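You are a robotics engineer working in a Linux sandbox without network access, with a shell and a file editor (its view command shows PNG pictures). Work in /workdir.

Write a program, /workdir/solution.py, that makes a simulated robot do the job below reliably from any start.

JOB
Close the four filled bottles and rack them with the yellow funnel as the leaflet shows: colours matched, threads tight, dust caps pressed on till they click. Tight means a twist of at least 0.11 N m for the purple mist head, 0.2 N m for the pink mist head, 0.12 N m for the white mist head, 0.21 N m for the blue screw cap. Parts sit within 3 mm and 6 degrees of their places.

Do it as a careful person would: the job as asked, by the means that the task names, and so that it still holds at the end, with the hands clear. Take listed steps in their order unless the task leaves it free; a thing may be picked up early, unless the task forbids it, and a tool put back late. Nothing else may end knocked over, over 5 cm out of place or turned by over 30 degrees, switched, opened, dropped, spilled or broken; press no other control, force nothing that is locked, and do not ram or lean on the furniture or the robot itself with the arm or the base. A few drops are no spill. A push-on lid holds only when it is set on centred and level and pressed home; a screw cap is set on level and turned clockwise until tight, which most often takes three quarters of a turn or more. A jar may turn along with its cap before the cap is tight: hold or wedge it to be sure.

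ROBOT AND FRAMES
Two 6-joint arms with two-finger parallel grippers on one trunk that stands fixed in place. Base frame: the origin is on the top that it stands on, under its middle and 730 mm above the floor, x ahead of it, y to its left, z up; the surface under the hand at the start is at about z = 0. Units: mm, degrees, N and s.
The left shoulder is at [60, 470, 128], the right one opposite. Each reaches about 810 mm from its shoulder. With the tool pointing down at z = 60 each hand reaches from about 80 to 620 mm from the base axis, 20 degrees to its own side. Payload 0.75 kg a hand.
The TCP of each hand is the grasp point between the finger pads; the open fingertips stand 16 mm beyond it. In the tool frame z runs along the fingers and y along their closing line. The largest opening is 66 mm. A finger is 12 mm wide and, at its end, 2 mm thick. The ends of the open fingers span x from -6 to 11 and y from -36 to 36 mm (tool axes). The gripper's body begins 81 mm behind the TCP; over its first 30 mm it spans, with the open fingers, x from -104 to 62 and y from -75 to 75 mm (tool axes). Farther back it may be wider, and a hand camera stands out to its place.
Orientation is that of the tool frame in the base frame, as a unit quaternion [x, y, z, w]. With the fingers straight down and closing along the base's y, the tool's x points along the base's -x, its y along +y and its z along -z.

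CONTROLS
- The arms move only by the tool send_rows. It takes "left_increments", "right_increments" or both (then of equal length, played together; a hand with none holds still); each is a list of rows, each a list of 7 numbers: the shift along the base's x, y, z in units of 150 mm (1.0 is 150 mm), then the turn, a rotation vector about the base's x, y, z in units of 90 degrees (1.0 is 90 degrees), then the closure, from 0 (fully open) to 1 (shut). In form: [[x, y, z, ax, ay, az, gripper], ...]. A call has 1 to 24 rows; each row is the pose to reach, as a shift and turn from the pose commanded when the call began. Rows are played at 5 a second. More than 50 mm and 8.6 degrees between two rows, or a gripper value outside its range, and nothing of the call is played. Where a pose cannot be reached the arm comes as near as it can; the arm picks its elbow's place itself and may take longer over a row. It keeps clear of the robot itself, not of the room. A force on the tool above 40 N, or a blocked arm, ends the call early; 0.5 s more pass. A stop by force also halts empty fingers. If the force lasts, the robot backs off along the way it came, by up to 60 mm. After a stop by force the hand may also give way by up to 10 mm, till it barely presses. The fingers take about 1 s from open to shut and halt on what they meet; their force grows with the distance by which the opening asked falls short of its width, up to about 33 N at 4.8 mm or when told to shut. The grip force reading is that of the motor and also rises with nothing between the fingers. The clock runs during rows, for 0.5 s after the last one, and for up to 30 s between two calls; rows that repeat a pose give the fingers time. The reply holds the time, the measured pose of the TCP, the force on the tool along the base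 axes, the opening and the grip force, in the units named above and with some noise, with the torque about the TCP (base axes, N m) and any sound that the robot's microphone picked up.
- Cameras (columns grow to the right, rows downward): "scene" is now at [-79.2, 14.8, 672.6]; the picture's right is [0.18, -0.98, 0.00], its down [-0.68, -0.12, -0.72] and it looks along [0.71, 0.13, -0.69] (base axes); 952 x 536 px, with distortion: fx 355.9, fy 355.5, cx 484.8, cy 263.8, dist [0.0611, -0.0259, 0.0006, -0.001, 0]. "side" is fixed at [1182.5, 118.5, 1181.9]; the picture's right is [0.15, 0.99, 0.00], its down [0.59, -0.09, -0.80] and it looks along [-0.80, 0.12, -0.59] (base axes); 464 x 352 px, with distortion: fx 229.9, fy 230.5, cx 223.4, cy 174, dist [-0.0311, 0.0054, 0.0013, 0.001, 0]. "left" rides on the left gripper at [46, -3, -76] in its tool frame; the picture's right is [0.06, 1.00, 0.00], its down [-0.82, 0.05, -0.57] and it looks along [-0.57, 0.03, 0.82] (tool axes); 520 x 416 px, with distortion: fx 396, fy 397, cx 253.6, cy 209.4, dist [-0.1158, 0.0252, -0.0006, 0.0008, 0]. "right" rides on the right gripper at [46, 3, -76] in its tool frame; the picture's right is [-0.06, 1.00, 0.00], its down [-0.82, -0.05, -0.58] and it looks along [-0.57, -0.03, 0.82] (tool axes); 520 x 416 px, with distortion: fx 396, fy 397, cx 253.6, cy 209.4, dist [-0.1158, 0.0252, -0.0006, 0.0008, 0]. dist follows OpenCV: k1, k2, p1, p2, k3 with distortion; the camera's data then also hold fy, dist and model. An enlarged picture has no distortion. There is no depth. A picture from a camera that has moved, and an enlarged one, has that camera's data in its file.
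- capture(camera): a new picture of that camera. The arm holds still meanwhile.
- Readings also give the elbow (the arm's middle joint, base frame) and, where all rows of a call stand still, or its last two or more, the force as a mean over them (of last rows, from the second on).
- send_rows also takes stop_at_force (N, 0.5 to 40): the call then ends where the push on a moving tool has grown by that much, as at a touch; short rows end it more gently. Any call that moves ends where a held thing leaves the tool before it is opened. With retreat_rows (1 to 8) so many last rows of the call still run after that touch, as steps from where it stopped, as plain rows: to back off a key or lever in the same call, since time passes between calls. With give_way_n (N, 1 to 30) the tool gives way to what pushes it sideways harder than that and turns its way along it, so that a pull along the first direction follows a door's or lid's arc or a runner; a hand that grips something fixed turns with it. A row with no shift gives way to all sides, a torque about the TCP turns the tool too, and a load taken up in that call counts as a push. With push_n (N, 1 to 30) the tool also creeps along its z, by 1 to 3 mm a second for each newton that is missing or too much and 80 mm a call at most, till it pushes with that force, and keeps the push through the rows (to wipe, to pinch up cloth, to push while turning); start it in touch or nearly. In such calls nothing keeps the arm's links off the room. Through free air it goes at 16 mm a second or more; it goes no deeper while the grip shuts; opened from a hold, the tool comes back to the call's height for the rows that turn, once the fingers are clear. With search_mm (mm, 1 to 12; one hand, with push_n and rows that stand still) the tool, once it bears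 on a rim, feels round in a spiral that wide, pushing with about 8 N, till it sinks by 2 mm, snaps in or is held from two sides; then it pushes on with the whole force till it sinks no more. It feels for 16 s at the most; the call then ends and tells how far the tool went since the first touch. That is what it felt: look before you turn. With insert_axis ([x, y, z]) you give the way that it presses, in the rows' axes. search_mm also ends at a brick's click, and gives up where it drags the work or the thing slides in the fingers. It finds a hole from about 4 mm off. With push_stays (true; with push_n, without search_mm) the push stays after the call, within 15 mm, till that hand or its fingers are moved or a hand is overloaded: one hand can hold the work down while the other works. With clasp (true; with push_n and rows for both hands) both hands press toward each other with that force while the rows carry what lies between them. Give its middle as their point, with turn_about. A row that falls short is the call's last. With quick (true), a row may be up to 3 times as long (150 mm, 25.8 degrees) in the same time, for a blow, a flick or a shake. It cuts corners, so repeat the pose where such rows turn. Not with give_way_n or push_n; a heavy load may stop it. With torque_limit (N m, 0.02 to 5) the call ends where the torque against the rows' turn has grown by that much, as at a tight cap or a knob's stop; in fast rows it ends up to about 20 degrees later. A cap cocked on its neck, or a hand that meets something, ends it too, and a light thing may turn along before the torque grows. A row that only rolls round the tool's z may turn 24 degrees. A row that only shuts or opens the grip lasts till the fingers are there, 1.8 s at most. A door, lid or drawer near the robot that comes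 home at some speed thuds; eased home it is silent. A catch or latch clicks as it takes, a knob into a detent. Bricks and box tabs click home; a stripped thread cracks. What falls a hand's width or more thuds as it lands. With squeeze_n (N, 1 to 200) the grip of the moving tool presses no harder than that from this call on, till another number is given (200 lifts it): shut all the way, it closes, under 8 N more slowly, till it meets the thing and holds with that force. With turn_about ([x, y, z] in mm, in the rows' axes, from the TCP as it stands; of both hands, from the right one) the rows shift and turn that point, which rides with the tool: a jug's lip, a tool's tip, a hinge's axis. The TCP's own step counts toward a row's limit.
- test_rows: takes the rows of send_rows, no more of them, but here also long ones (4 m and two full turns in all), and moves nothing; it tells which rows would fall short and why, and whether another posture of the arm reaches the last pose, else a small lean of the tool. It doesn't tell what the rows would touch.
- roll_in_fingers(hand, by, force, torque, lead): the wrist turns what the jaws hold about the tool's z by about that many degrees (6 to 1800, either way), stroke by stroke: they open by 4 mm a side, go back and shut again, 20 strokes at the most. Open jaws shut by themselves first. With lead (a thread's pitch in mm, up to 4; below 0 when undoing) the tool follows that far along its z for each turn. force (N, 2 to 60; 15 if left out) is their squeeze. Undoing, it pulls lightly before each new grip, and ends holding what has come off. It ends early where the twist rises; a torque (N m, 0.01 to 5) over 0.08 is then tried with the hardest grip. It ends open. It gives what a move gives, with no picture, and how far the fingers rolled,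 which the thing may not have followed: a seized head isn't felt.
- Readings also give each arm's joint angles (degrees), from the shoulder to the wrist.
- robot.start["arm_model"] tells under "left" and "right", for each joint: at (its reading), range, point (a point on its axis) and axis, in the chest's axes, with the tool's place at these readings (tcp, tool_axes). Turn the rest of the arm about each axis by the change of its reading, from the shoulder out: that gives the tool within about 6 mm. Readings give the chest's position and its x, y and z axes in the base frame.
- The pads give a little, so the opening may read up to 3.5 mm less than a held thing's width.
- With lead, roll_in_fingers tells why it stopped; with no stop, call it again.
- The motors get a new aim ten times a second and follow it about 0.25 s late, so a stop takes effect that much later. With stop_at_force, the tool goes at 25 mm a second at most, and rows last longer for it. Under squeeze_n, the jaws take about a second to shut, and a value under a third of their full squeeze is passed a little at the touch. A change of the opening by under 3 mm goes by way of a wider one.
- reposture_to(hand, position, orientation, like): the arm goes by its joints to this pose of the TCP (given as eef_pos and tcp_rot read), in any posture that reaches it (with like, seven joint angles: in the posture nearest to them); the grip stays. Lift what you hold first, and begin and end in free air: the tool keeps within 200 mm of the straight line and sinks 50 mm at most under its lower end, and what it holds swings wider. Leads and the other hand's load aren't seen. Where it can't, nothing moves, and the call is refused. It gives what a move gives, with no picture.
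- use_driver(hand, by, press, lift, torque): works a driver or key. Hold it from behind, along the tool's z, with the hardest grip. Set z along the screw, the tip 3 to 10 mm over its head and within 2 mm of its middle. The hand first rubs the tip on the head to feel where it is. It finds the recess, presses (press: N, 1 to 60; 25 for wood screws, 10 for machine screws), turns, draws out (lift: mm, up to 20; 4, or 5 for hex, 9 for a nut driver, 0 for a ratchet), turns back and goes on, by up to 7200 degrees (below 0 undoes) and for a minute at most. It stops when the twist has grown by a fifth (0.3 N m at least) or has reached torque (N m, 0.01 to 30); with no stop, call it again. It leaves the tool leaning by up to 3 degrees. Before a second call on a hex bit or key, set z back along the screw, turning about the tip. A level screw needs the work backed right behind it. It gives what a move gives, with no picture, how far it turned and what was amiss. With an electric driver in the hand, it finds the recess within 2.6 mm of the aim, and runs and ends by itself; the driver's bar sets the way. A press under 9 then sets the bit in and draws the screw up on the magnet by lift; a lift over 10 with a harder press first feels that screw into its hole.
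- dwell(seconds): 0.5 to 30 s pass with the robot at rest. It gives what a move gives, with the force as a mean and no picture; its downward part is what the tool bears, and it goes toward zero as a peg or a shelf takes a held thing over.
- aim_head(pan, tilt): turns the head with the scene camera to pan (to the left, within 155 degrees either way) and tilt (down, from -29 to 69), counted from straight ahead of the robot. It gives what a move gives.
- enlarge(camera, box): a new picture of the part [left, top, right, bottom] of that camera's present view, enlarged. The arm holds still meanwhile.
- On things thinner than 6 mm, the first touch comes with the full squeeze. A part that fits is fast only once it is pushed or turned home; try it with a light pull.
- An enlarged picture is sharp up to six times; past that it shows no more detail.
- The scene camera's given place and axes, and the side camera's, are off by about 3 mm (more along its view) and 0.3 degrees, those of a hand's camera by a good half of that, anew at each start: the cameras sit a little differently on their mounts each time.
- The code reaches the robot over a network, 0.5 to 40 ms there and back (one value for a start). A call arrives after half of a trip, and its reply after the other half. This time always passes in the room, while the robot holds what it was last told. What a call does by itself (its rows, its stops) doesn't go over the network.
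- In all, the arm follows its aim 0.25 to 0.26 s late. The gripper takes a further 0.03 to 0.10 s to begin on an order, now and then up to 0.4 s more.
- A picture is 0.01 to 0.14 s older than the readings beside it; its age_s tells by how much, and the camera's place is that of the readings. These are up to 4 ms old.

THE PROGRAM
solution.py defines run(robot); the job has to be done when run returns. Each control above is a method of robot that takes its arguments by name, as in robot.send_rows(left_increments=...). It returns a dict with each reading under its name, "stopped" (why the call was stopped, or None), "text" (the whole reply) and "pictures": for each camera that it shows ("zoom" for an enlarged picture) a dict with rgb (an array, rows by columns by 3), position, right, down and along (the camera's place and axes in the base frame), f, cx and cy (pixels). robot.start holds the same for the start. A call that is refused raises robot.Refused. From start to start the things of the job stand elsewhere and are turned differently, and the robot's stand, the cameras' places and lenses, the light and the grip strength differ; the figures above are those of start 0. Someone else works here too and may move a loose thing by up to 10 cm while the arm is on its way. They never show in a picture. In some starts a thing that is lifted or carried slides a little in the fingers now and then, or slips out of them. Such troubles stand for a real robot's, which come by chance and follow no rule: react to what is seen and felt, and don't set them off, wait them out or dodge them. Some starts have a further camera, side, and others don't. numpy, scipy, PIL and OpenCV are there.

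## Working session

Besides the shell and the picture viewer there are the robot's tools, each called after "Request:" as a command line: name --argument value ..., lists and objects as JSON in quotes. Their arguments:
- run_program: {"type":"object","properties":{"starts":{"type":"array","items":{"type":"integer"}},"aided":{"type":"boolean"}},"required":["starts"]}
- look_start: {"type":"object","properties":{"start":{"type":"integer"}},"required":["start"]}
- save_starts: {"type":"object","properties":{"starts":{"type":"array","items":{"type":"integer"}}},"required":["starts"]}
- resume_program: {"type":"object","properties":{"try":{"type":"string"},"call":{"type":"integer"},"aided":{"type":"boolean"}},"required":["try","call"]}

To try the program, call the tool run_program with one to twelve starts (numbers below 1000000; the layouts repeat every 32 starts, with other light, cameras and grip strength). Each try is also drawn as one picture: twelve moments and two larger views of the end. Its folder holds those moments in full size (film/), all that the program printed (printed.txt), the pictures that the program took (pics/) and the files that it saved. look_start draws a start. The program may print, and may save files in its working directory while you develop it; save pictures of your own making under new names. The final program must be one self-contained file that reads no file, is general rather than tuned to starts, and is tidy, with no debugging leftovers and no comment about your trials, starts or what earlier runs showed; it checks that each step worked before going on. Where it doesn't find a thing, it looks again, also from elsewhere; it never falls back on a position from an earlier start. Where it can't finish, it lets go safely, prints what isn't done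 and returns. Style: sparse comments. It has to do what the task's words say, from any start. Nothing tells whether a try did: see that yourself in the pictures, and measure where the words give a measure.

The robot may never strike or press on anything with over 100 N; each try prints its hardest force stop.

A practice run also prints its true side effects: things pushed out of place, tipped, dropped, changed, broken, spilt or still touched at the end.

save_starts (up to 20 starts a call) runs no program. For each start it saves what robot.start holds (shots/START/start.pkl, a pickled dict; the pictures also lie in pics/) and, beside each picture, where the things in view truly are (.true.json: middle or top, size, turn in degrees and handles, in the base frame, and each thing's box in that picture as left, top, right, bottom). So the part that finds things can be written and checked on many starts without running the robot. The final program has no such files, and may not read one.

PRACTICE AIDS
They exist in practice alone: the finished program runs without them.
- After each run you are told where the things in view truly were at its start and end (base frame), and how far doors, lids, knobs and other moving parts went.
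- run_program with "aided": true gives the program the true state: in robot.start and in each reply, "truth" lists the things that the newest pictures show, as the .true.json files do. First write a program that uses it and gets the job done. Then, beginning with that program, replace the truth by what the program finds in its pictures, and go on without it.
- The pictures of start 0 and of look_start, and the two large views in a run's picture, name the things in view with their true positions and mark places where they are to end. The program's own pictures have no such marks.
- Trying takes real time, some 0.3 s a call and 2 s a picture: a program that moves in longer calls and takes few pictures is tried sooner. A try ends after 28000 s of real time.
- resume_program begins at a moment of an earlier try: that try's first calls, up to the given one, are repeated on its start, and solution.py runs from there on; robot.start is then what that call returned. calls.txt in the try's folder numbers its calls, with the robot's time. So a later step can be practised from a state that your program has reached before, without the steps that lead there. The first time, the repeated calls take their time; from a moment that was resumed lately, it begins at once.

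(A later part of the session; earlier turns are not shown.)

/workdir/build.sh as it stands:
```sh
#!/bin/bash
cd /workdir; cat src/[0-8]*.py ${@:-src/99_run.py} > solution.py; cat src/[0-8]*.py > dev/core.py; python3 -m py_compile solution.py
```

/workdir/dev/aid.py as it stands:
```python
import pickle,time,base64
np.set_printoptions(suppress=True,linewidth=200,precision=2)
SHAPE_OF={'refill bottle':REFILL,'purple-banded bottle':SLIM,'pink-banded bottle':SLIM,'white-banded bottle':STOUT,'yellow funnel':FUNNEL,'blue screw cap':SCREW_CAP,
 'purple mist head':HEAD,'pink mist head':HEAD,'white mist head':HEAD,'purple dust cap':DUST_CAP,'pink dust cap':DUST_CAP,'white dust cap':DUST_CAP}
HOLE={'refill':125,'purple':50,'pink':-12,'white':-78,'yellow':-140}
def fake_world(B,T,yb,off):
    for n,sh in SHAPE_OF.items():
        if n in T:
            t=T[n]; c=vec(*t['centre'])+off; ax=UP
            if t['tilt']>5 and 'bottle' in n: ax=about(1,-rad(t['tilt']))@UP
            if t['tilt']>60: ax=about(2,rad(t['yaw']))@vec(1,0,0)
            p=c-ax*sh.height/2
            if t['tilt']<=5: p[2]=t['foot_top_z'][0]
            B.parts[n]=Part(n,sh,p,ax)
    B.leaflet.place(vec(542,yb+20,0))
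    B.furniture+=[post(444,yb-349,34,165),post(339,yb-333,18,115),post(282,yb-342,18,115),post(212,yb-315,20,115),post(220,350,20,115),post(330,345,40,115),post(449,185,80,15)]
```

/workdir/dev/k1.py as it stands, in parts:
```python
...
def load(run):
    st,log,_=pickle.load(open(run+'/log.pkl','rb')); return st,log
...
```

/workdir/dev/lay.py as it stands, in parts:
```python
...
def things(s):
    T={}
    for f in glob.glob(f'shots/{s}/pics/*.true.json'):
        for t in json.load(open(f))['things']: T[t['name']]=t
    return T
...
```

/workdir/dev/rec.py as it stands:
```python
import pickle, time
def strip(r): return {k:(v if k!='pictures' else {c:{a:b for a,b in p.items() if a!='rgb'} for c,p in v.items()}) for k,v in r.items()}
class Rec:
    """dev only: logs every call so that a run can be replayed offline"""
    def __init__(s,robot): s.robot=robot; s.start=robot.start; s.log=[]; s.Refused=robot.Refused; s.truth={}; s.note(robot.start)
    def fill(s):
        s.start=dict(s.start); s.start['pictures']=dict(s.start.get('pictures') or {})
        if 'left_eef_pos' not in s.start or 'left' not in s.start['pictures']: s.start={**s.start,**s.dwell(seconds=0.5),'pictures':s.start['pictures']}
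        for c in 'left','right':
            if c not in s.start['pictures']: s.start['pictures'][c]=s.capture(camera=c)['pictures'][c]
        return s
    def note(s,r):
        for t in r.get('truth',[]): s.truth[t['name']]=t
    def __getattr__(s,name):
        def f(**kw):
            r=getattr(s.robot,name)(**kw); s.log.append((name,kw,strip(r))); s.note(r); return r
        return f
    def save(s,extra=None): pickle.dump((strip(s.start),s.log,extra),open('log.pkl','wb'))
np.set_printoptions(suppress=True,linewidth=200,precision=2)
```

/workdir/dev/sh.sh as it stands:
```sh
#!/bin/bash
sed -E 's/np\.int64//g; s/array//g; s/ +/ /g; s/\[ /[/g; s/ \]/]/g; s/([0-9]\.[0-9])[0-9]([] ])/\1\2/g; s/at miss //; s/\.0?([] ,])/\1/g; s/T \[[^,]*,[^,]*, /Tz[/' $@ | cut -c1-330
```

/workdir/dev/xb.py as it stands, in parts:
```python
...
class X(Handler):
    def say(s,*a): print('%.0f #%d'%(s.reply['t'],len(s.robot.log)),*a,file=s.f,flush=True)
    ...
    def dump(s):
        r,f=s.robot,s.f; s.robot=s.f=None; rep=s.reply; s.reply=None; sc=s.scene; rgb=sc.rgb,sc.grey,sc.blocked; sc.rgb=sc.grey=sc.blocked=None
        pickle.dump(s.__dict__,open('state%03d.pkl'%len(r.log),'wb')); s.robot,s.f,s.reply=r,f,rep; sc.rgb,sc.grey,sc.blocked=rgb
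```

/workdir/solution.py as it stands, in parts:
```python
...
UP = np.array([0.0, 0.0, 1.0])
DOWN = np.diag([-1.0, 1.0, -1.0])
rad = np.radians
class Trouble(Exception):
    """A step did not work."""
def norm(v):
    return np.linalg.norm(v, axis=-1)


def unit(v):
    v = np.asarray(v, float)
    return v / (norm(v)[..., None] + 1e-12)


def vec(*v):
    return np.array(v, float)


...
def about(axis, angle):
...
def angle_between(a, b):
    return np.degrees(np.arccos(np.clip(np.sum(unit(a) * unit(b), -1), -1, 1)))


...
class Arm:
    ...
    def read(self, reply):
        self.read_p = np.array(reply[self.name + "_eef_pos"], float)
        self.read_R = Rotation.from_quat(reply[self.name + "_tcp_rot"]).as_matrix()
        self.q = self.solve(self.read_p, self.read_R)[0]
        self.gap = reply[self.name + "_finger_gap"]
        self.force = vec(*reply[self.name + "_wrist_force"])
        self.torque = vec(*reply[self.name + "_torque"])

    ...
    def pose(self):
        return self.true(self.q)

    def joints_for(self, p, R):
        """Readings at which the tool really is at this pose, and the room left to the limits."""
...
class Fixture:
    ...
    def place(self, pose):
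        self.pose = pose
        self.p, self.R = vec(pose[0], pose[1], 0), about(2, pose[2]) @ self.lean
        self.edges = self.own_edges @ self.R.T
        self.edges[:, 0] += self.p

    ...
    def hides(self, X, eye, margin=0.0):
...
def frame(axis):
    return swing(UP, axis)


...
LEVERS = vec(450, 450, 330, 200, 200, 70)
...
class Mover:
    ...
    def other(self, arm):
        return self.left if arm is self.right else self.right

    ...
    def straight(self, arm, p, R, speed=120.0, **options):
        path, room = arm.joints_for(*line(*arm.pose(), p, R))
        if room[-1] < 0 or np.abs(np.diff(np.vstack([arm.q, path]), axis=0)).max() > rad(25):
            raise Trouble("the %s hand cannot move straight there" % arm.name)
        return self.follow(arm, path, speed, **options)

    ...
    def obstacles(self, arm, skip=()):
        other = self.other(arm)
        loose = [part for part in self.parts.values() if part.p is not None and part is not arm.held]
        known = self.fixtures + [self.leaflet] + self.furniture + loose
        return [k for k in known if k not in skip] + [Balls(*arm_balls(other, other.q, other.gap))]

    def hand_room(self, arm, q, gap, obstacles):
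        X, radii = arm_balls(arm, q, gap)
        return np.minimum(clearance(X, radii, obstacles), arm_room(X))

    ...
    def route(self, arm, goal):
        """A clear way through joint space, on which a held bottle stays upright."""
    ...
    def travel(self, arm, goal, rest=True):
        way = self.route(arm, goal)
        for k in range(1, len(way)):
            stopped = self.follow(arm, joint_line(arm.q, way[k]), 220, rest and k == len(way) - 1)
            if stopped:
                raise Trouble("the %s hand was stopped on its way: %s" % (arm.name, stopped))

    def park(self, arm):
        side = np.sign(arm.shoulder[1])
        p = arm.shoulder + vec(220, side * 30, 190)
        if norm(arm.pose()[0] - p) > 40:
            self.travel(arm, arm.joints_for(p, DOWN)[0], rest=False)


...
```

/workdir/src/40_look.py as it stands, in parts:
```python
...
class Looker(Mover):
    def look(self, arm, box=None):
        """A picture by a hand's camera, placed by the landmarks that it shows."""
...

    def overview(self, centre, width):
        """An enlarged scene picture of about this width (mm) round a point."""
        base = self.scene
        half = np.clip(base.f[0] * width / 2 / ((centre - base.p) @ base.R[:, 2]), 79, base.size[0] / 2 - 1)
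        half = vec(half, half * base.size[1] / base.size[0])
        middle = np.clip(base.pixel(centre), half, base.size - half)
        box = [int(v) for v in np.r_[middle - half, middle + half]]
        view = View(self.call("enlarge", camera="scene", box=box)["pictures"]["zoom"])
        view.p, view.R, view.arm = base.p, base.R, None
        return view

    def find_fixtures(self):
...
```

```bash
cd /workdir && python3 - <<'E'
s=open('src/40_look.py').read()
s=s.replace('''    def overview(self, centre, width):''','''    def vantage(self, arm, target, distance, way=UP):
        """Brings a hand's camera to where it sees the target from about this direction."""
        ways = unit(unit(way) + self.random.normal(0, 0.25, (16, 1, 3)) * np.linspace(0, 1.5, 16)[:, None, None])
        R = frame(ways) @ about(2, rad(np.arange(0, 360, 15))) @ DOWN @ frame(unit(arm.mount_R @ (0, -0.2, 1))).T
        eyes = target + ways * distance
        q, room = arm.joints_for(eyes - R @ arm.mount_p, R)
        cost = norm((q - arm.q) * LEVERS) + 20 * angle_between(ways, way) + 4 * angle_between(R[..., 2], -UP)
        hidden = vec(*[any(f.hides(target + UP * 9, eye) for f in self.fixtures) for eye in eyes[:, 0]])
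        usable = room > rad(3)
        q, cost = q[usable], (cost + 2000 * hidden[:, None])[usable]
        clear = self.hand_room(arm, q, 66, self.obstacles(arm)) > 25
        if not clear.any():
            raise Trouble("the %s hand cannot look there" % arm.name)
        self.travel(arm, q[clear][cost[clear].argmin()])

    def overview(self, centre, width):''')
open('src/40_look.py','w').write(s)
E
cat > dev/x9.py <<'E'
def run(robot):
    robot=Rec(robot).fill(); B=X(robot); L,A=B.arms; B.f=open('out.txt','w'); V=[]; T0=time.time()
    def add(v,tag):
        V.append(dict(tag=tag,rgb=v.rgb,p=v.p,R=v.R,f=v.f,c=v.c,dist=v.dist,tool=getattr(v,'tool',None),arm=getattr(getattr(v,'arm',None),'name',None),fit=getattr(v,'fit',None),
            arms={a.name:dict(q=a.q,gap=a.gap,errors=a.errors,mount=(a.mount_p,a.mount_R)) for a in B.arms}))
        B.say(tag,getattr(v,'fit',''),'w%.0f'%(time.time()-T0))
    try:
        B.straight(L,vec(280,500,330),DOWN,200,rest=False); B.straight(A,vec(280,-500,330),DOWN,200,rest=False)
        v,sh=B.find_fixtures(); add(B.scene,'scene'); add(v,'over'); yb=round((B.rack.p[1]+90)/50)*50-90; B.off=B.rack.p-(210,yb,0); B.say(sh,B.rack.pose,B.board.pose,B.off)
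        for x in 240,450:
            for y in -170,150: add(B.overview(vec(x,yb+y,30),470),'tile')
        fake_world(B,robot.truth,yb,B.off); b=B.board.point
        for arm,t,d,way in [(A,b(-70,-60,0),380,(-.15,-.25,1)),(A,b(-70,-240,0),350,(.25,0,1)),(A,b(100,-150,0),350,(.05,0,1)),(A,b(100,70,0),350,(0,-.2,1)),(L,b(-60,160,0),380,(0,.3,1)),(L,b(20,280,0),350,(.2,.1,1))]:
            if arm is L: B.park(A)
            B.vantage(arm,t,d,vec(*way)); add(B.look(arm),'hand')
        B.park(L); fake_world(B,robot.truth,yb,B.off)
        odd=[n for n in B.parts if 'head' not in n and robot.truth[n]['tilt']>5]
        for n in (odd+['white dust cap'])[:2]:
            t=robot.truth.get(n)
            if t is None: continue
            arm=A if t['centre'][1]<100 else L; B.park(B.other(arm))
            try: B.vantage(arm,vec(*t['centre'])+B.off,210,vec(0,0,1)); add(B.look(arm),'close '+n); add(B.look(arm,[130,62,390,270]),'closez '+n)
            except Trouble as e: B.say(e)
    except Exception as e:
        import traceback; traceback.print_exc(file=B.f)
    B.f.close(); robot.save()
    pickle.dump(dict(views=V,truth=robot.truth,off=B.off,rack=B.rack.pose,board=B.board.pose,start=strip(robot.start)),open('survey.pkl','wb'))
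E
./build.sh dev/rec.py dev/aid.py dev/xb.py dev/x9.py; cat > dev/tv.py <<'E'
import sys; sys.argv=['x']
exec(open('solution.py').read())
from lay import things
class Fake:
    def __init__(s): s.start=pickle.load(open('shots/20/start.pkl','rb'))
B=X(Fake()); B.rack.place(vec(210,-140,0)); B.board.place(vec(365,-140,0)); fake_world(B,{k:v for k,v in things(20).items()},-140,np.zeros(3)); L,A=B.arms
L.q=L.joints_for(vec(280,500,330),DOWN)[0]; A.q=A.joints_for(vec(280,-500,330),DOWN)[0]
def tr(arm,q,rest=True): t=time.time(); w=B.route(arm,q); arm.q=q; print(arm.name,len(w),arm.pose()[0],arm.pose()[1][:,2],np.degrees(q),time.time()-t)
B.travel=tr; b=B.board.point
for arm,t,d,way in [(A,b(-70,-60,0),380,(-.15,-.25,1)),(A,b(-70,-240,0),350,(.25,0,1)),(A,b(100,-150,0),350,(.05,0,1)),(A,b(100,70,0),350,(0,-.2,1)),(L,b(-60,160,0),380,(0,.3,1)),(L,b(20,280,0),350,(.2,.1,1))]:
    if arm is L: B.park(A)
    B.vantage(arm,t,d,vec(*way))
E
./py dev/tv.py
```

```text
right 2 [ 264.1  -273.58  280.48] [-0.25  0.35 -0.9 ] [ 26.57 -14.08  98.8   25.33  98.56  41.35] 0.04044961929321289
right 2 [ 348.33 -385.35  256.09] [ 0.13  0.18 -0.98] [ 10.48 -17.24 103.64   8.95  84.51 161.63] 0.0467073917388916
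right 2 [ 467.69 -295.35  261.57] [ 0.31  0.18 -0.93] [ 21.89   2.51  83.13   3.05  73.38 171.83] 0.04392385482788086
right 2 [ 456.36 -128.96  254.77] [ 0.3   0.44 -0.85] [ 36.95  12.08  75.1   11.25  62.4  171.24] 0.0545353889465332
right 2 [ 280.2 -500.1  317.9] [ 0. -0. -1.] [ -7.77 -23.29  95.7   -0.   107.59  -7.77] 0.0472865104675293
left 2 [310.21 113.83 277.01] [-0.18 -0.61 -0.77] [-39.35   2.04  86.84 -36.93  76.73 -93.63] 0.04098343849182129
left 2 [427.71 173.33 256.89] [ 0.12 -0.36 -0.93] [ -33.17   10.29   74.11  -13.95   78.23 -169.86] 0.061437129974365234
```

Request:
run_program --starts '[34,36,37,43,44,46,50,56,59,63]' --aided true

```text
start 34: the program ran to its end; ended at 41 s after 27 calls; force stops 0; side effects: none; picture: runs/021_start34/film.png
truly, at the start (base frame, mm): yellow funnel middle [283.0, -353.0, 38.0], turned -178.0 degrees; purple-banded bottle middle [488.0, -19.0, 46.0], turned -117.0 degrees; pink-banded bottle middle [369.0, -93.0, 54.0], turned 172.0 degrees; white-banded bottle middle [229.0, 190.0, 47.0], turned 5.0 degrees; refill bottle middle [409.0, -16.0, 78.0], turned 176.0 degrees; purple mist head middle [392.0, -204.0, 74.0], turned -89.0 degrees; purple dust cap middle [285.0, -118.0, 19.0], turned 140.0 degrees; pink mist head middle [393.0, -259.0, 74.0], turned -89.0 degrees; pink dust cap middle [501.0, -164.0, 11.0], turned -37.0 degrees; white mist head middle [391.0, -149.0, 74.0], turned -89.0 degrees; white dust cap middle [463.0, -225.0, 11.0], turned 8.0 degrees; blue screw cap middle [351.0, 23.0, 16.0], turned -111.0 degrees; flip lid of the solution bottle middle [444.0, -489.0, 163.0], turned to -0.0 degrees (shut 0.0, open 150.0); teal cap middle [444.0, -489.0, 153.0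], turned 160.0 degrees; purple spray button middle [339.0, -473.0, 107.0], slid to -0.0 (shut 0.0, open 5.0); purple spray head middle [339.0, -473.0, 75.0], turned -30.0 degrees
truly, at the end (base frame, mm): yellow funnel middle [283.0, -353.0, 38.0], turned -178.0 degrees; purple-banded bottle middle [488.0, -19.0, 46.0], turned -117.0 degrees; pink-banded bottle middle [369.0, -93.0, 54.0], turned 172.0 degrees; white-banded bottle middle [229.0, 190.0, 47.0], turned 5.0 degrees; refill bottle middle [409.0, -16.0, 78.0], turned 176.0 degrees; purple mist head middle [392.0, -204.0, 74.0], turned -89.0 degrees; purple dust cap middle [285.0, -118.0, 19.0], turned 140.0 degrees; pink mist head middle [393.0, -259.0, 74.0], turned -89.0 degrees; pink dust cap middle [501.0, -164.0, 11.0], turned -37.0 degrees; white mist head middle [391.0, -149.0, 74.0], turned -89.0 degrees; white dust cap middle [463.0, -225.0, 11.0], turned 8.0 degrees; blue screw cap middle [351.0, 23.0, 16.0], turned -111.0 degrees; sprayer board middle [351.0, -149.0, 47.0], turned -89.0 degrees; refill leaflet middle [640.0, -170.0, 133.0], turned -93.0 degrees; green spray button middle [330.0, 370.0, 109.0], slid to -0.0 (shut 0.0, open 5.0); teal cap middle [444.0, -489.0, 153.0], turned 160.0 degrees
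truly, parts that move: flip lid of the solution bottle turns from 0 (shut) to 150 (open) degrees: -0 at the start, -0 to -0 on the way, -0 at the end; purple spray button slides from 0 (shut) to 5 (open) mm: -0 at the start, -0 to -0 on the way, -0 at the end; pink spray button slides from 0 (shut) to 5 (open) mm: -0 at the start, -0 to -0 on the way, -0 at the end; white spray button slides from 0 (shut) to 5 (open) mm: -0 at the start, -0 to -0 on the way, -0 at the end; green spray button slides from 0 (shut) to 5 (open) mm: -0 at the start, -0 to -0 on the way, -0 at the end

start 36: the program ran to its end; ended at 46 s after 30 calls; force stops 0; side effects: none; picture: runs/021_start36/film.png
truly, at the start (base frame, mm): yellow funnel middle [476.0, -172.0, 30.0], turned -98.0 degrees; purple-banded bottle middle [479.0, -98.0, 46.0], turned -175.0 degrees; pink-banded bottle middle [260.0, -29.0, 46.0], turned -16.0 degrees; white-banded bottle middle [169.0, 163.0, 47.0], turned 74.0 degrees; refill bottle middle [437.0, 54.0, 78.0], turned -56.0 degrees; purple mist head middle [405.0, -195.0, 74.0], turned -90.0 degrees; purple dust cap middle [298.0, -322.0, 19.0], turned -17.0 degrees; pink mist head middle [405.0, -250.0, 74.0], turned -90.0 degrees; pink dust cap middle [436.0, -8.0, 19.0], turned 163.0 degrees; white mist head middle [405.0, -140.0, 74.0], turned -90.0 degrees; white dust cap middle [333.0, -356.0, 19.0], turned -91.0 degrees; blue screw cap middle [383.0, -44.0, 16.0], turned 80.0 degrees; purple spray button middle [339.0, -473.0, 107.0], slid to -0.0 (shut 0.0, open 5.0); white spray button middle [212.0, -455.0, 109.0], slid to -0.0 (shut 0.0, open 5.0); bottle rack middle [210.0, -140.0, 16.0], turned -90.0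 degrees; sprayer board middle [365.0, -140.0, 47.0], turned -90.0 degrees
truly, at the end (base frame, mm): yellow funnel middle [476.0, -172.0, 30.0], turned -98.0 degrees; purple-banded bottle middle [479.0, -98.0, 46.0], turned -175.0 degrees; pink-banded bottle middle [260.0, -29.0, 46.0], turned -16.0 degrees; white-banded bottle middle [169.0, 163.0, 47.0], turned 74.0 degrees; refill bottle middle [437.0, 54.0, 78.0], turned -56.0 degrees; purple mist head middle [405.0, -195.0, 74.0], turned -90.0 degrees; purple dust cap middle [298.0, -322.0, 19.0], turned -17.0 degrees; pink mist head middle [405.0, -250.0, 74.0], turned -90.0 degrees; white mist head middle [405.0, -140.0, 74.0], turned -90.0 degrees; white dust cap middle [333.0, -356.0, 19.0], turned -91.0 degrees; blue screw cap middle [383.0, -44.0, 16.0], turned 80.0 degrees; purple spray button middle [339.0, -473.0, 107.0], slid to -0.0 (shut 0.0, open 5.0); purple spray head middle [339.0, -473.0, 75.0], turned -30.0 degrees; pink spray button middle [282.0, -482.0, 107.0], slid to -0.0 (shut 0.0, open 5.0); pink spray head middle [282.0, -482.0, 75.0], turned -140.0 degrees; purple-topped spray bottle middle [339.0, -473.0, 46.0], turned -30.0 degrees
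truly, parts that move: purple spray button slides from 0 (shut) to 5 (open) mm: -0 at the start, -0 to -0 on the way, -0 at the end; white spray button slides from 0 (shut) to 5 (open) mm: -0 at the start, -0 to -0 on the way, -0 at the end; blue spray button slides from 0 (shut) to 5 (open) mm: -0 at the start, -0 to -0 on the way, -0 at the end; pink spray button slides from 0 (shut) to 5 (open) mm: -0 at the start, -0 to -0 on the way, -0 at the end; flip lid of the solution bottle turns from 0 (shut) to 150 (open) degrees: -0 at the start, -0 to -0 on the way, -0 at the end; green spray button slides from 0 (shut) to 5 (open) mm: -0 at the start, -0 to -0 on the way, -0 at the end

start 37: the program ran to its end; ended at 44 s after 31 calls; force stops 0; side effects: none; picture: runs/021_start37/film.png
truly, at the start (base frame, mm): yellow funnel middle [479.0, -184.0, 30.0], turned 12.0 degrees; purple-banded bottle middle [476.0, 68.0, 46.0], turned 157.0 degrees; pink-banded bottle middle [500.0, -81.0, 46.0], turned -158.0 degrees; white-banded bottle middle [306.0, 66.0, 55.0], turned -143.0 degrees; refill bottle middle [334.0, -170.0, 78.0], turned -103.0 degrees; purple mist head middle [405.0, -195.0, 74.0], turned -90.0 degrees; purple dust cap middle [367.0, -267.0, 19.0], turned 0.0 degrees; pink mist head middle [405.0, -250.0, 74.0], turned -90.0 degrees; white mist head middle [405.0, -140.0, 74.0], turned -90.0 degrees; white dust cap middle [333.0, -319.0, 19.0], turned -6.0 degrees; blue screw cap middle [436.0, -359.0, 13.0], turned -175.0 degrees; purple spray button middle [339.0, -473.0, 107.0], slid to -0.0 (shut 0.0, open 5.0); flip lid of the solution bottle middle [444.0, -488.0, 163.0], turned to -0.0 degrees (shut 0.0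, open 150.0); teal cap middle [444.0, -489.0, 153.0], turned 160.0 degrees; pink spray button middle [282.0, -481.0, 107.0], slid to -0.0 (shut 0.0, open 5.0); white spray button middle [213.0, -455.0, 109.0], slid to -0.0 (shut 0.0, open 5.0)
truly, at the end (base frame, mm): yellow funnel middle [479.0, -184.0, 30.0], turned 12.0 degrees; purple-banded bottle middle [476.0, 68.0, 46.0], turned 157.0 degrees; pink-banded bottle middle [500.0, -81.0, 46.0], turned -158.0 degrees; white-banded bottle middle [306.0, 66.0, 55.0], turned -143.0 degrees; refill bottle middle [334.0, -170.0, 78.0], turned -103.0 degrees; purple mist head middle [405.0, -195.0, 74.0], turned -90.0 degrees; pink mist head middle [405.0, -250.0, 74.0], turned -90.0 degrees; pink dust cap middle [451.0, -263.0, 10.0], turned 55.0 degrees; white mist head middle [405.0, -140.0, 74.0], turned -90.0 degrees; white dust cap middle [333.0, -319.0, 19.0], turned -6.0 degrees; blue screw cap middle [436.0, -359.0, 13.0], turned -175.0 degrees; sprayer board middle [365.0, -140.0, 47.0], turned -90.0 degrees; teal cap middle [444.0, -489.0, 153.0], turned 160.0 degrees; flip lid of the solution bottle middle [444.0, -488.0, 163.0], turned to -0.0 degrees (shut 0.0, open 150.0); solution bottle middle [444.0, -489.0, 78.0], turned 160.0 degrees; purple spray button middle [339.0, -473.0, 107.0], slid to -0.0 (shut 0.0, open 5.0)
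truly, parts that move: purple spray button slides from 0 (shut) to 5 (open) mm: -0 at the start, -0 to -0 on the way, -0 at the end; flip lid of the solution bottle turns from 0 (shut) to 150 (open) degrees: -0 at the start, -0 to -0 on the way, -0 at the end; pink spray button slides from 0 (shut) to 5 (open) mm: -0 at the start, -0 to -0 on the way, -0 at the end; white spray button slides from 0 (shut) to 5 (open) mm: -0 at the start, -0 to -0 on the way, -0 at the end; green spray button slides from 0 (shut) to 5 (open) mm: -0 at the start, -0 to -0 on the way, -0 at the end; blue spray button slides from 0 (shut) to 5 (open) mm: -0 at the start, -0 to -0 on the way, -0 at the end

start 43: the program ran to its end; ended at 45 s after 30 calls; force stops 0; side effects: none; picture: runs/021_start43/film.png
truly, at the start (base frame, mm): yellow funnel middle [405.0, -315.0, 98.0], turned -90.0 degrees; purple-banded bottle middle [329.0, 35.0, 54.0], turned -20.0 degrees; pink-banded bottle middle [261.0, -53.0, 44.0], turned -59.0 degrees; white-banded bottle middle [220.0, 120.0, 47.0], turned 4.0 degrees; refill bottle middle [495.0, -177.0, 70.0], turned 65.0 degrees; purple mist head middle [405.0, -195.0, 74.0], turned -90.0 degrees; purple dust cap middle [409.0, 74.0, 19.0], turned -135.0 degrees; pink mist head middle [405.0, -250.0, 74.0], turned -90.0 degrees; pink dust cap middle [330.0, -175.0, 19.0], turned -151.0 degrees; white mist head middle [405.0, -140.0, 74.0], turned -90.0 degrees; white dust cap middle [430.0, 18.0, 19.0], turned 125.0 degrees; blue screw cap middle [487.0, -33.0, 8.0], turned 29.0 degrees; sprayer board middle [365.0, -140.0, 47.0], turned -90.0 degrees; folded duster middle [449.0, 185.0, 11.0]; bottle rack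 middle [210.0, -140.0, 16.0], turned -90.0 degrees; purple spray button middle [339.0, -473.0, 107.0], slid to -0.0 (shut 0.0, open 5.0)
truly, at the end (base frame, mm): yellow funnel middle [405.0, -315.0, 98.0], turned -90.0 degrees; purple-banded bottle middle [329.0, 35.0, 54.0], turned -20.0 degrees; pink-banded bottle middle [261.0, -53.0, 44.0], turned -59.0 degrees; white-banded bottle middle [220.0, 120.0, 47.0], turned 4.0 degrees; refill bottle middle [495.0, -177.0, 70.0], turned 65.0 degrees; purple mist head middle [405.0, -195.0, 74.0], turned -90.0 degrees; purple dust cap middle [409.0, 74.0, 19.0], turned -135.0 degrees; pink mist head middle [405.0, -250.0, 74.0], turned -90.0 degrees; white mist head middle [405.0, -140.0, 74.0], turned -90.0 degrees; white dust cap middle [430.0, 18.0, 19.0], turned 125.0 degrees; blue screw cap middle [487.0, -33.0, 8.0], turned 29.0 degrees; sprayer board middle [365.0, -140.0, 47.0], turned -90.0 degrees; folded duster middle [449.0, 185.0, 11.0]; green spray button middle [330.0, 370.0, 109.0], slid to -0.0 (shut 0.0, open 5.0); green spray head middle [330.0, 370.0, 77.0], turned -120.0 degrees; blue spray button middle [220.0, 350.0, 107.0], slid to -0.0 (shut 0.0, open 5.0)
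truly, parts that move: purple spray button slides from 0 (shut) to 5 (open) mm: -0 at the start, -0 to -0 on the way, -0 at the end; green spray button slides from 0 (shut) to 5 (open) mm: -0 at the start, -0 to -0 on the way, -0 at the end; blue spray button slides from 0 (shut) to 5 (open) mm: -0 at the start, -0 to -0 on the way, -0 at the end; pink spray button slides from 0 (shut) to 5 (open) mm: -0 at the start, -0 to -0 on the way, -0 at the end; white spray button slides from 0 (shut) to 5 (open) mm: -0 at the start, -0 to -0 on the way, -0 at the end; flip lid of the solution bottle turns from 0 (shut) to 150 (open) degrees: -0 at the start, -0 to -0 on the way, -0 at the end

start 44: the program ran to its end; ended at 41 s after 30 calls; force stops 0; side effects: none; picture: runs/021_start44/film.png
truly, at the start (base frame, mm): yellow funnel middle [461.0, -262.0, 30.0], turned -42.0 degrees; purple-banded bottle middle [509.0, 128.0, 46.0], turned 134.0 degrees; pink-banded bottle middle [508.0, 55.0, 46.0], turned 131.0 degrees; white-banded bottle middle [261.0, 180.0, 47.0], turned 107.0 degrees; refill bottle middle [403.0, -5.0, 78.0], turned 58.0 degrees; purple mist head middle [405.0, -145.0, 74.0], turned -90.0 degrees; purple dust cap middle [333.0, -337.0, 10.0], turned 180.0 degrees; pink mist head middle [405.0, -200.0, 74.0], turned -90.0 degrees; white mist head middle [405.0, -90.0, 74.0], turned -90.0 degrees; blue screw cap middle [331.0, -109.0, 16.0], turned -16.0 degrees; green spray button middle [330.0, 420.0, 109.0], slid to -0.0 (shut 0.0, open 5.0); green spray head middle [330.0, 420.0, 77.0], turned -120.0 degrees; flip lid of the solution bottle middle [444.0, -439.0, 163.0], turned to -0.0 degrees (shut 0.0,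 open 150.0); teal cap middle [444.0, -439.0, 153.0], turned 160.0 degrees; purple spray button middle [339.0, -423.0, 107.0], slid to -0.0 (shut 0.0, open 5.0); purple spray head middle [339.0, -423.0, 75.0], turned -30.0 degrees
truly, at the end (base frame, mm): yellow funnel middle [461.0, -262.0, 30.0], turned -42.0 degrees; purple-banded bottle middle [509.0, 128.0, 46.0], turned 134.0 degrees; pink-banded bottle middle [508.0, 55.0, 46.0], turned 131.0 degrees; white-banded bottle middle [261.0, 180.0, 47.0], turned 107.0 degrees; refill bottle middle [403.0, -5.0, 78.0], turned 58.0 degrees; purple mist head middle [405.0, -145.0, 74.0], turned -90.0 degrees; pink mist head middle [405.0, -200.0, 74.0], turned -90.0 degrees; pink dust cap middle [498.0, -119.0, 11.0], turned 85.0 degrees; white mist head middle [405.0, -90.0, 74.0], turned -90.0 degrees; white dust cap middle [524.0, -17.0, 11.0], turned 49.0 degrees; blue screw cap middle [331.0, -109.0, 16.0], turned -16.0 degrees; refill leaflet middle [666.0, -102.0, 133.0], turned -85.0 degrees; sprayer board middle [365.0, -90.0, 47.0], turned -90.0 degrees; green spray button middle [330.0, 420.0, 109.0], slid to -0.0 (shut 0.0, open 5.0); blue spray button middle [220.0, 400.0, 107.0], slid to -0.0 (shut 0.0, open 5.0); green spray head middle [330.0, 420.0, 77.0], turned -120.0 degrees
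truly, parts that move: green spray button slides from 0 (shut) to 5 (open) mm: -0 at the start, -0 to -0 on the way, -0 at the end; flip lid of the solution bottle turns from 0 (shut) to 150 (open) degrees: -0 at the start, -0 to -0 on the way, -0 at the end; purple spray button slides from 0 (shut) to 5 (open) mm: -0 at the start, -0 to -0 on the way, -0 at the end; pink spray button slides from 0 (shut) to 5 (open) mm: -0 at the start, -0 to -0 on the way, -0 at the end; blue spray button slides from 0 (shut) to 5 (open) mm: -0 at the start, -0 to -0 on the way, -0 at the end; white spray button slides from 0 (shut) to 5 (open) mm: -0 at the start, -0 to -0 on the way, -0 at the end; dip tube of the purple head turns from -32 (shut) to 32 (open) degrees: -0.1 at the start, -0.1 to -0.1 on the way, -0.1 at the end

start 46: the program ran to its end; ended at 49 s after 33 calls; force stops 0; side effects: none; picture: runs/021_start46/film.png
truly, at the start (base frame, mm): yellow funnel middle [418.0, -353.0, 30.0], turned -76.0 degrees; purple-banded bottle middle [488.0, 37.0, 46.0], turned -59.0 degrees; pink-banded bottle middle [416.0, 20.0, 54.0], turned -8.0 degrees; white-banded bottle middle [382.0, -38.0, 55.0], turned 41.0 degrees; refill bottle middle [330.0, -169.0, 78.0], turned -38.0 degrees; purple mist head middle [405.0, -145.0, 74.0], turned -90.0 degrees; pink mist head middle [405.0, -200.0, 74.0], turned -90.0 degrees; pink dust cap middle [454.0, -157.0, 11.0], turned 106.0 degrees; white mist head middle [405.0, -90.0, 74.0], turned -90.0 degrees; blue screw cap middle [271.0, -27.0, 13.0], turned -97.0 degrees; flip lid of the solution bottle middle [444.0, -439.0, 163.0], turned to -0.0 degrees (shut 0.0, open 150.0); teal cap middle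 [444.0, -439.0, 153.0], turned 160.0 degrees; green spray button middle [330.0, 420.0, 109.0], slid to -0.0 (shut 0.0, open 5.0); purple spray button middle [339.0, -423.0, 107.0], slid to -0.0 (shut 0.0, open 5.0); green spray head middle [330.0, 420.0, 77.0], turned -120.0 degrees; purple spray head middle [339.0, -423.0, 75.0], turned -30.0 degrees
truly, at the end (base frame, mm): yellow funnel middle [418.0, -353.0, 30.0], turned -76.0 degrees; purple-banded bottle middle [488.0, 37.0, 46.0], turned -59.0 degrees; pink-banded bottle middle [416.0, 20.0, 54.0], turned -8.0 degrees; white-banded bottle middle [382.0, -38.0, 55.0], turned 41.0 degrees; refill bottle middle [330.0, -169.0, 78.0], turned -38.0 degrees; purple mist head middle [405.0, -145.0, 74.0], turned -90.0 degrees; purple dust cap middle [362.0, -237.0, 19.0], turned 116.0 degrees; pink mist head middle [405.0, -200.0, 74.0], turned -90.0 degrees; white mist head middle [405.0, -90.0, 74.0], turned -90.0 degrees; white dust cap middle [280.0, 150.0, 10.0], turned 38.0 degrees; blue screw cap middle [271.0, -27.0, 13.0], turned -97.0 degrees; folded duster middle [449.0, 235.0, 11.0]; pink spray button middle [282.0, -432.0, 107.0], slid to -0.0 (shut 0.0, open 5.0); purple spray button middle [339.0, -423.0, 107.0], slid to -0.0 (shut 0.0, open 5.0); white spray button middle [212.0, -405.0, 109.0], slid to -0.0 (shut 0.0, open 5.0); pink spray head middle [282.0, -432.0, 75.0], turned -140.0 degrees
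truly, parts that move: flip lid of the solution bottle turns from 0 (shut) to 150 (open) degrees: -0 at the start, -0 to -0 on the way, -0 at the end; green spray button slides from 0 (shut) to 5 (open) mm: -0 at the start, -0 to -0 on the way, -0 at the end; purple spray button slides from 0 (shut) to 5 (open) mm: -0 at the start, -0 to -0 on the way, -0 at the end; pink spray button slides from 0 (shut) to 5 (open) mm: -0 at the start, -0 to -0 on the way, -0 at the end; white spray button slides from 0 (shut) to 5 (open) mm: -0 at the start, -0 to -0 on the way, -0 at the end; blue spray button slides from 0 (shut) to 5 (open) mm: -0 at the start, -0 to -0 on the way, -0 at the end

start 50: the program ran to its end; ended at 50 s after 32 calls; force stops 0; side effects: none; picture: runs/021_start50/film.png
truly, at the start (base frame, mm): yellow funnel middle [329.0, -382.0, 30.0], turned -109.0 degrees; purple-banded bottle middle [482.0, 62.0, 46.0], turned 32.0 degrees; pink-banded bottle middle [256.0, 172.0, 46.0], turned -5.0 degrees; white-banded bottle middle [478.0, -275.0, 47.0], turned 130.0 degrees; refill bottle middle [490.0, -42.0, 70.0], turned 125.0 degrees; purple mist head middle [405.0, -195.0, 74.0], turned -90.0 degrees; purple dust cap middle [345.0, -10.0, 19.0], turned 87.0 degrees; pink mist head middle [405.0, -250.0, 74.0], turned -90.0 degrees; white mist head middle [405.0, -140.0, 74.0], turned -90.0 degrees; white dust cap middle [355.0, -104.0, 19.0], turned -135.0 degrees; blue screw cap middle [281.0, -70.0, 12.0], turned -131.0 degrees; green spray button middle [330.0, 370.0, 109.0], slid to -0.0 (shut 0.0, open 5.0); pink spray button middle [282.0, -482.0, 107.0], slid to -0.0 (shut 0.0, open 5.0); purple spray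 button middle [339.0, -473.0, 107.0], slid to -0.0 (shut 0.0, open 5.0); white spray button middle [212.0, -455.0, 109.0], slid to -0.0 (shut 0.0, open 5.0); flip lid of the solution bottle middle [444.0, -489.0, 163.0], turned to -0.0 degrees (shut 0.0, open 150.0)
truly, at the end (base frame, mm): yellow funnel middle [329.0, -382.0, 30.0], turned -109.0 degrees; purple-banded bottle middle [482.0, 62.0, 46.0], turned 32.0 degrees; pink-banded bottle middle [256.0, 172.0, 46.0], turned -5.0 degrees; white-banded bottle middle [478.0, -275.0, 47.0], turned 130.0 degrees; refill bottle middle [490.0, -42.0, 70.0], turned 125.0 degrees; purple mist head middle [405.0, -195.0, 74.0], turned -90.0 degrees; purple dust cap middle [345.0, -10.0, 19.0], turned 87.0 degrees; pink mist head middle [405.0, -250.0, 74.0], turned -90.0 degrees; pink dust cap middle [451.0, -121.0, 10.0], turned -91.0 degrees; white mist head middle [405.0, -140.0, 74.0], turned -90.0 degrees; white dust cap middle [355.0, -104.0, 19.0], turned -135.0 degrees; blue screw cap middle [281.0, -70.0, 12.0], turned -131.0 degrees; sprayer board middle [365.0, -140.0, 47.0], turned -90.0 degrees; refill leaflet middle [667.0, -114.0, 133.0], turned -89.0 degrees; green spray button middle [330.0, 370.0, 109.0], slid to -0.0 (shut 0.0, open 5.0); bottle rack middle [210.0, -140.0, 16.0], turned -90.0 degrees
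truly, parts that move: green spray button slides from 0 (shut) to 5 (open) mm: -0 at the start, -0 to -0 on the way, -0 at the end; pink spray button slides from 0 (shut) to 5 (open) mm: -0 at the start, -0 to -0 on the way, -0 at the end; purple spray button slides from 0 (shut) to 5 (open) mm: -0 at the start, -0 to -0 on the way, -0 at the end; white spray button slides from 0 (shut) to 5 (open) mm: -0 at the start, -0 to -0 on the way, -0 at the end; flip lid of the solution bottle turns from 0 (shut) to 150 (open) degrees: -0 at the start, -0 to -0 on the way, -0 at the end; blue spray button slides from 0 (shut) to 5 (open) mm: -0 at the start, -0 to -0 on the way, -0 at the end

start 56: the program ran to its end; ended at 43 s after 31 calls; force stops 0; side effects: none; picture: runs/021_start56/film.png
truly, at the start (base frame, mm): yellow funnel middle [461.0, -355.0, 30.0], turned -4.0 degrees; purple-banded bottle middle [497.0, 3.0, 46.0], turned -13.0 degrees; pink-banded bottle middle [505.0, -136.0, 46.0], turned -121.0 degrees; white-banded bottle middle [184.0, 72.0, 47.0], turned 49.0 degrees; refill bottle middle [368.0, 48.0, 78.0], turned -23.0 degrees; purple mist head middle [405.0, -195.0, 74.0], turned -90.0 degrees; purple dust cap middle [462.0, -181.0, 10.0], turned -86.0 degrees; pink mist head middle [405.0, -250.0, 74.0], turned -90.0 degrees; white mist head middle [405.0, -140.0, 74.0], turned -90.0 degrees; blue screw cap middle [352.0, -40.0, 16.0], turned 109.0 degrees; flip lid of the solution bottle middle [444.0, -489.0, 163.0], turned to -0.0 degrees (shut 0.0, open 150.0); teal cap middle [444.0, -489.0, 153.0], turned 160.0 degrees; purple spray button middle [339.0, -473.0, 107.0], slid to -0.0 (shut 0.0, open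 5.0); green spray button middle [330.0, 370.0, 109.0], slid to -0.0 (shut 0.0, open 5.0); purple spray head middle [339.0, -473.0, 75.0], turned -30.0 degrees; pink spray button middle [282.0, -482.0, 107.0], slid to -0.0 (shut 0.0, open 5.0)
truly, at the end (base frame, mm): yellow funnel middle [461.0, -355.0, 30.0], turned -4.0 degrees; purple-banded bottle middle [497.0, 3.0, 46.0], turned -13.0 degrees; pink-banded bottle middle [505.0, -136.0, 46.0], turned -121.0 degrees; white-banded bottle middle [184.0, 72.0, 47.0], turned 49.0 degrees; refill bottle middle [368.0, 48.0, 78.0], turned -23.0 degrees; purple mist head middle [405.0, -195.0, 74.0], turned -90.0 degrees; pink mist head middle [405.0, -250.0, 74.0], turned -90.0 degrees; pink dust cap middle [278.0, -148.0, 11.0], turned 3.0 degrees; white mist head middle [405.0, -140.0, 74.0], turned -90.0 degrees; white dust cap middle [337.0, -98.0, 19.0], turned -123.0 degrees; blue screw cap middle [352.0, -40.0, 16.0], turned 109.0 degrees; sprayer board middle [365.0, -140.0, 47.0], turned -90.0 degrees; bottle rack middle [210.0, -140.0, 16.0], turned -90.0 degrees; green spray button middle [330.0, 370.0, 109.0], slid to -0.0 (shut 0.0, open 5.0); green spray head middle [330.0, 370.0, 77.0], turned -120.0 degrees; blue spray button middle [220.0, 350.0, 107.0], slid to -0.0 (shut 0.0, open 5.0)
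truly, parts that move: flip lid of the solution bottle turns from 0 (shut) to 150 (open) degrees: -0 at the start, -0 to -0 on the way, -0 at the end; purple spray button slides from 0 (shut) to 5 (open) mm: -0 at the start, -0 to -0 on the way, -0 at the end; green spray button slides from 0 (shut) to 5 (open) mm: -0 at the start, -0 to -0 on the way, -0 at the end; pink spray button slides from 0 (shut) to 5 (open) mm: -0 at the start, -0 to -0 on the way, -0 at the end; white spray button slides from 0 (shut) to 5 (open) mm: -0 at the start, -0 to -0 on the way, -0 at the end; blue spray button slides from 0 (shut) to 5 (open) mm: -0 at the start, -0 to -0 on the way, -0 at the end

start 59: the program ran to its end; ended at 48 s after 31 calls; force stops 0; side effects: none; picture: runs/021_start59/film.png
truly, at the start (base frame, mm): yellow funnel middle [454.0, -351.0, 30.0], turned -50.0 degrees; purple-banded bottle middle [260.0, -156.0, 44.0], turned 78.0 degrees; pink-banded bottle middle [298.0, -260.0, 54.0], turned -99.0 degrees; white-banded bottle middle [302.0, 45.0, 55.0], turned -111.0 degrees; refill bottle middle [373.0, 58.0, 78.0], turned 9.0 degrees; purple mist head middle [405.0, -195.0, 74.0], turned -90.0 degrees; purple dust cap middle [500.0, -95.0, 11.0], turned -131.0 degrees; pink mist head middle [405.0, -250.0, 74.0], turned -90.0 degrees; pink dust cap middle [387.0, -385.0, 11.0], turned -159.0 degrees; white mist head middle [405.0, -140.0, 74.0], turned -90.0 degrees; white dust cap middle [260.0, 143.0, 11.0], turned -46.0 degrees; blue screw cap middle [316.0, -355.0, 16.0], turned 176.0 degrees; white spray button middle [212.0, -455.0, 109.0], slid to -0.0 (shut 0.0, open 5.0); purple spray button middle [339.0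, -473.0, 107.0], slid to -0.0 (shut 0.0, open 5.0); pink spray button middle [282.0, -482.0, 107.0], slid to -0.0 (shut 0.0, open 5.0); white spray head middle [212.0, -455.0, 77.0], turned 70.0 degrees
truly, at the end (base frame, mm): yellow funnel middle [454.0, -351.0, 30.0], turned -50.0 degrees; purple-banded bottle middle [260.0, -156.0, 44.0], turned 78.0 degrees; pink-banded bottle middle [298.0, -260.0, 54.0], turned -99.0 degrees; white-banded bottle middle [302.0, 45.0, 55.0], turned -111.0 degrees; refill bottle middle [373.0, 58.0, 78.0], turned 9.0 degrees; purple mist head middle [405.0, -195.0, 74.0], turned -90.0 degrees; purple dust cap middle [500.0, -95.0, 11.0], turned -131.0 degrees; pink mist head middle [405.0, -250.0, 74.0], turned -90.0 degrees; pink dust cap middle [387.0, -385.0, 11.0], turned -159.0 degrees; white mist head middle [405.0, -140.0, 74.0], turned -90.0 degrees; white dust cap middle [260.0, 143.0, 11.0], turned -46.0 degrees; blue screw cap middle [316.0, -355.0, 16.0], turned 176.0 degrees; blue spray button middle [220.0, 350.0, 107.0], slid to -0.0 (shut 0.0, open 5.0); blue spray head middle [220.0, 350.0, 75.0], turned 0.0 degrees; pink spray button middle [282.0, -482.0, 107.0], slid to -0.0 (shut 0.0, open 5.0); folded duster middle [449.0, 185.0, 11.0]
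truly, parts that move: white spray button slides from 0 (shut) to 5 (open) mm: -0 at the start, -0 to -0 on the way, -0 at the end; purple spray button slides from 0 (shut) to 5 (open) mm: -0 at the start, -0 to -0 on the way, -0 at the end; pink spray button slides from 0 (shut) to 5 (open) mm: -0 at the start, -0 to -0 on the way, -0 at the end; flip lid of the solution bottle turns from 0 (shut) to 150 (open) degrees: -0 at the start, -0 to -0 on the way, -0 at the end; green spray button slides from 0 (shut) to 5 (open) mm: -0 at the start, -0 to -0 on the way, -0 at the end; blue spray button slides from 0 (shut) to 5 (open) mm: -0 at the start, -0 to -0 on the way, -0 at the end

start 63: the program ran to its end; ended at 48 s after 31 calls; force stops 0; side effects: none; picture: runs/021_start63/film.png
truly, at the start (base frame, mm): yellow funnel middle [469.0, -152.0, 30.0], turned -3.0 degrees; purple-banded bottle middle [489.0, -339.0, 46.0], turned 173.0 degrees; pink-banded bottle middle [190.0, 147.0, 46.0], turned -30.0 degrees; white-banded bottle middle [262.0, -4.0, 48.0], turned -78.0 degrees; refill bottle middle [411.0, -53.0, 78.0], turned -80.0 degrees; purple mist head middle [405.0, -195.0, 74.0], turned -90.0 degrees; purple dust cap middle [355.0, -213.0, 19.0], turned 31.0 degrees; pink mist head middle [405.0, -250.0, 74.0], turned -90.0 degrees; pink dust cap middle [425.0, -408.0, 11.0], turned -130.0 degrees; white mist head middle [405.0, -140.0, 74.0], turned -90.0 degrees; white dust cap middle [388.0, -373.0, 10.0], turned 179.0 degrees; blue screw cap middle [507.0, -4.0, 8.0], turned -16.0 degrees; flip lid of the solution bottle middle [444.0, -489.0, 163.0], turned to -0.0 degrees (shut 0.0, open 150.0); teal cap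 middle [444.0, -489.0, 153.0], turned 160.0 degrees; purple spray button middle [339.0, -473.0, 107.0], slid to -0.0 (shut 0.0, open 5.0); pink spray button middle [282.0, -482.0, 107.0], slid to -0.0 (shut 0.0, open 5.0)
truly, at the end (base frame, mm): yellow funnel middle [469.0, -152.0, 30.0], turned -3.0 degrees; purple-banded bottle middle [489.0, -339.0, 46.0], turned 173.0 degrees; pink-banded bottle middle [190.0, 147.0, 46.0], turned -30.0 degrees; white-banded bottle middle [262.0, -4.0, 48.0], turned -78.0 degrees; refill bottle middle [411.0, -53.0, 78.0], turned -80.0 degrees; purple mist head middle [405.0, -195.0, 74.0], turned -90.0 degrees; purple dust cap middle [355.0, -213.0, 19.0], turned 31.0 degrees; pink mist head middle [405.0, -250.0, 74.0], turned -90.0 degrees; pink dust cap middle [425.0, -408.0, 11.0], turned -130.0 degrees; white mist head middle [405.0, -140.0, 74.0], turned -90.0 degrees; white dust cap middle [388.0, -373.0, 10.0], turned 179.0 degrees; blue screw cap middle [507.0, -4.0, 8.0], turned -16.0 degrees; purple spray button middle [339.0, -473.0, 107.0], slid to -0.0 (shut 0.0, open 5.0); purple spray head middle [339.0, -473.0, 75.0], turned -30.0 degrees; teal cap middle [444.0, -489.0, 153.0], turned 160.0 degrees; flip lid of the solution bottle middle [444.0, -489.0, 163.0], turned to -0.0 degrees (shut 0.0, open 150.0)
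truly, parts that move: flip lid of the solution bottle turns from 0 (shut) to 150 (open) degrees: -0 at the start, -0 to -0 on the way, -0 at the end; purple spray button slides from 0 (shut) to 5 (open) mm: -0 at the start, -0 to -0 on the way, -0 at the end; pink spray button slides from 0 (shut) to 5 (open) mm: -0 at the start, -0 to -0 on the way, -0 at the end; white spray button slides from 0 (shut) to 5 (open) mm: -0 at the start, -0 to -0 on the way, -0 at the end; green spray button slides from 0 (shut) to 5 (open) mm: -0 at the start, -0 to -0 on the way, -0 at the end; blue spray button slides from 0 (shut) to 5 (open) mm: -0 at the start, -0 to -0 on the way, -0 at the end
```

```bash
cd /workdir; for d in runs/021_*; do echo $d $(dev/sh.sh $d/out.txt | grep -vE 'tile|scene|over|float64' | cut -d' ' -f3- | tr -d '()' | paste -sd'|') $(tail -n1 $d/out.txt | cut -d' ' -f1); done; du -sh runs; df -h . | tail -1
```

```text
runs/021_start34 hand 240, 275 w36|hand 83, 99 w45|hand 147, 160 w49|hand 177, 222 w54|hand 133, 139 w64|hand 79, 84 w69|close white dust cap 38, 45 w76|closez white dust cap 15, 19 w77 41
runs/021_start36 hand 234, 296 w37|hand 71, 83 w43|hand 174, 199 w46|hand 176, 216 w49|hand 113, 135 w58|hand 54, 75 w62|close pink-banded bottle 74, 152 w70|closez pink-banded bottle 25, 52 w71|close white dust cap 58, 67 w76|closez white dust cap 29, 36 w77 46
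runs/021_start37 hand 244, 284 w38|hand 78, 83 w47|hand 131, 159 w51|hand 159, 214 w56|hand 137, 151 w66|hand 69, 74 w70|close blue screw cap 43, 65 w78|closez blue screw cap 16, 30 w79|close pink dust cap 35, 48 w82|closez pink dust cap 16, 23 w83 44
runs/021_start43 hand 240, 304 w35|hand 84, 86 w44|hand 168, 198 w49|hand 186, 213 w54|hand 104, 114 w67|hand 57, 75 w74|close pink-banded bottle 86, 156 w86|closez pink-banded bottle 27, 51 w88|close white dust cap 54, 78 w92|closez white dust cap 16, 26 w94 45
runs/021_start44 hand 248, 272 w37|hand 99, 108 w44|hand 150, 166 w49|hand 186, 211 w54|hand 144, 151 w64|hand 102, 103 w69|close purple dust cap 35, 41 w76|closez purple dust cap 17, 17 w77|close white dust cap 36, 37 w81|closez white dust cap 6, 6 w82 41
runs/021_start46 hand 244, 268 w30|hand 71, 84 w38|hand 146, 161 w43|hand 175, 214 w48|hand 129, 133 w61|hand 76, 77 w68|close blue screw cap 99, 129 w83|closez blue screw cap 36, 45 w84|close white dust cap 22, 23 w97|closez white dust cap 15, 17 w98 49
runs/021_start50 hand 291, 328 w33|hand 71, 81 w42|hand 185, 194 w46|hand 179, 210 w51|hand 114, 122 w63|hand 69, 75 w69|close blue screw cap 100, 118 w77|closez blue screw cap 24, 42 w78|close pink dust cap 65, 99 w89|closez pink dust cap 21, 39 w90 50
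runs/021_start56 hand 290, 319 w33|hand 81, 82 w39|hand 183, 195 w41|hand 178, 210 w45|hand 108, 111 w53|hand 69, 78 w57|close purple dust cap 33, 41 w65|closez purple dust cap 17, 20 w66|close white dust cap 88, 94 w71|closez white dust cap 9, 9 w71 43
runs/021_start59 hand 228, 296 w34|hand 60, 93 w43|hand 129, 163 w47|hand 157, 212 w52|hand 101, 119 w65|hand 63, 71 w72|close purple-banded bottle 122, 180 w85|closez purple-banded bottle 29, 58 w87|close white dust cap 9, 14 w96|closez white dust cap 1, 1 w97 48
runs/021_start63 hand 205, 344 w36|hand 10, 83 w46|hand 106, 159 w52|hand 102, 211 w57|hand 59, 133 w71|hand 25, 64 w79|close white-banded bottle 57, 158 w93|closez white-banded bottle 24, 53 w94|close white dust cap 30, 80 w101|closez white dust cap 4, 42 w102 48
913M	runs
/dev/vda        252G  2.4G   79G   3% /
```

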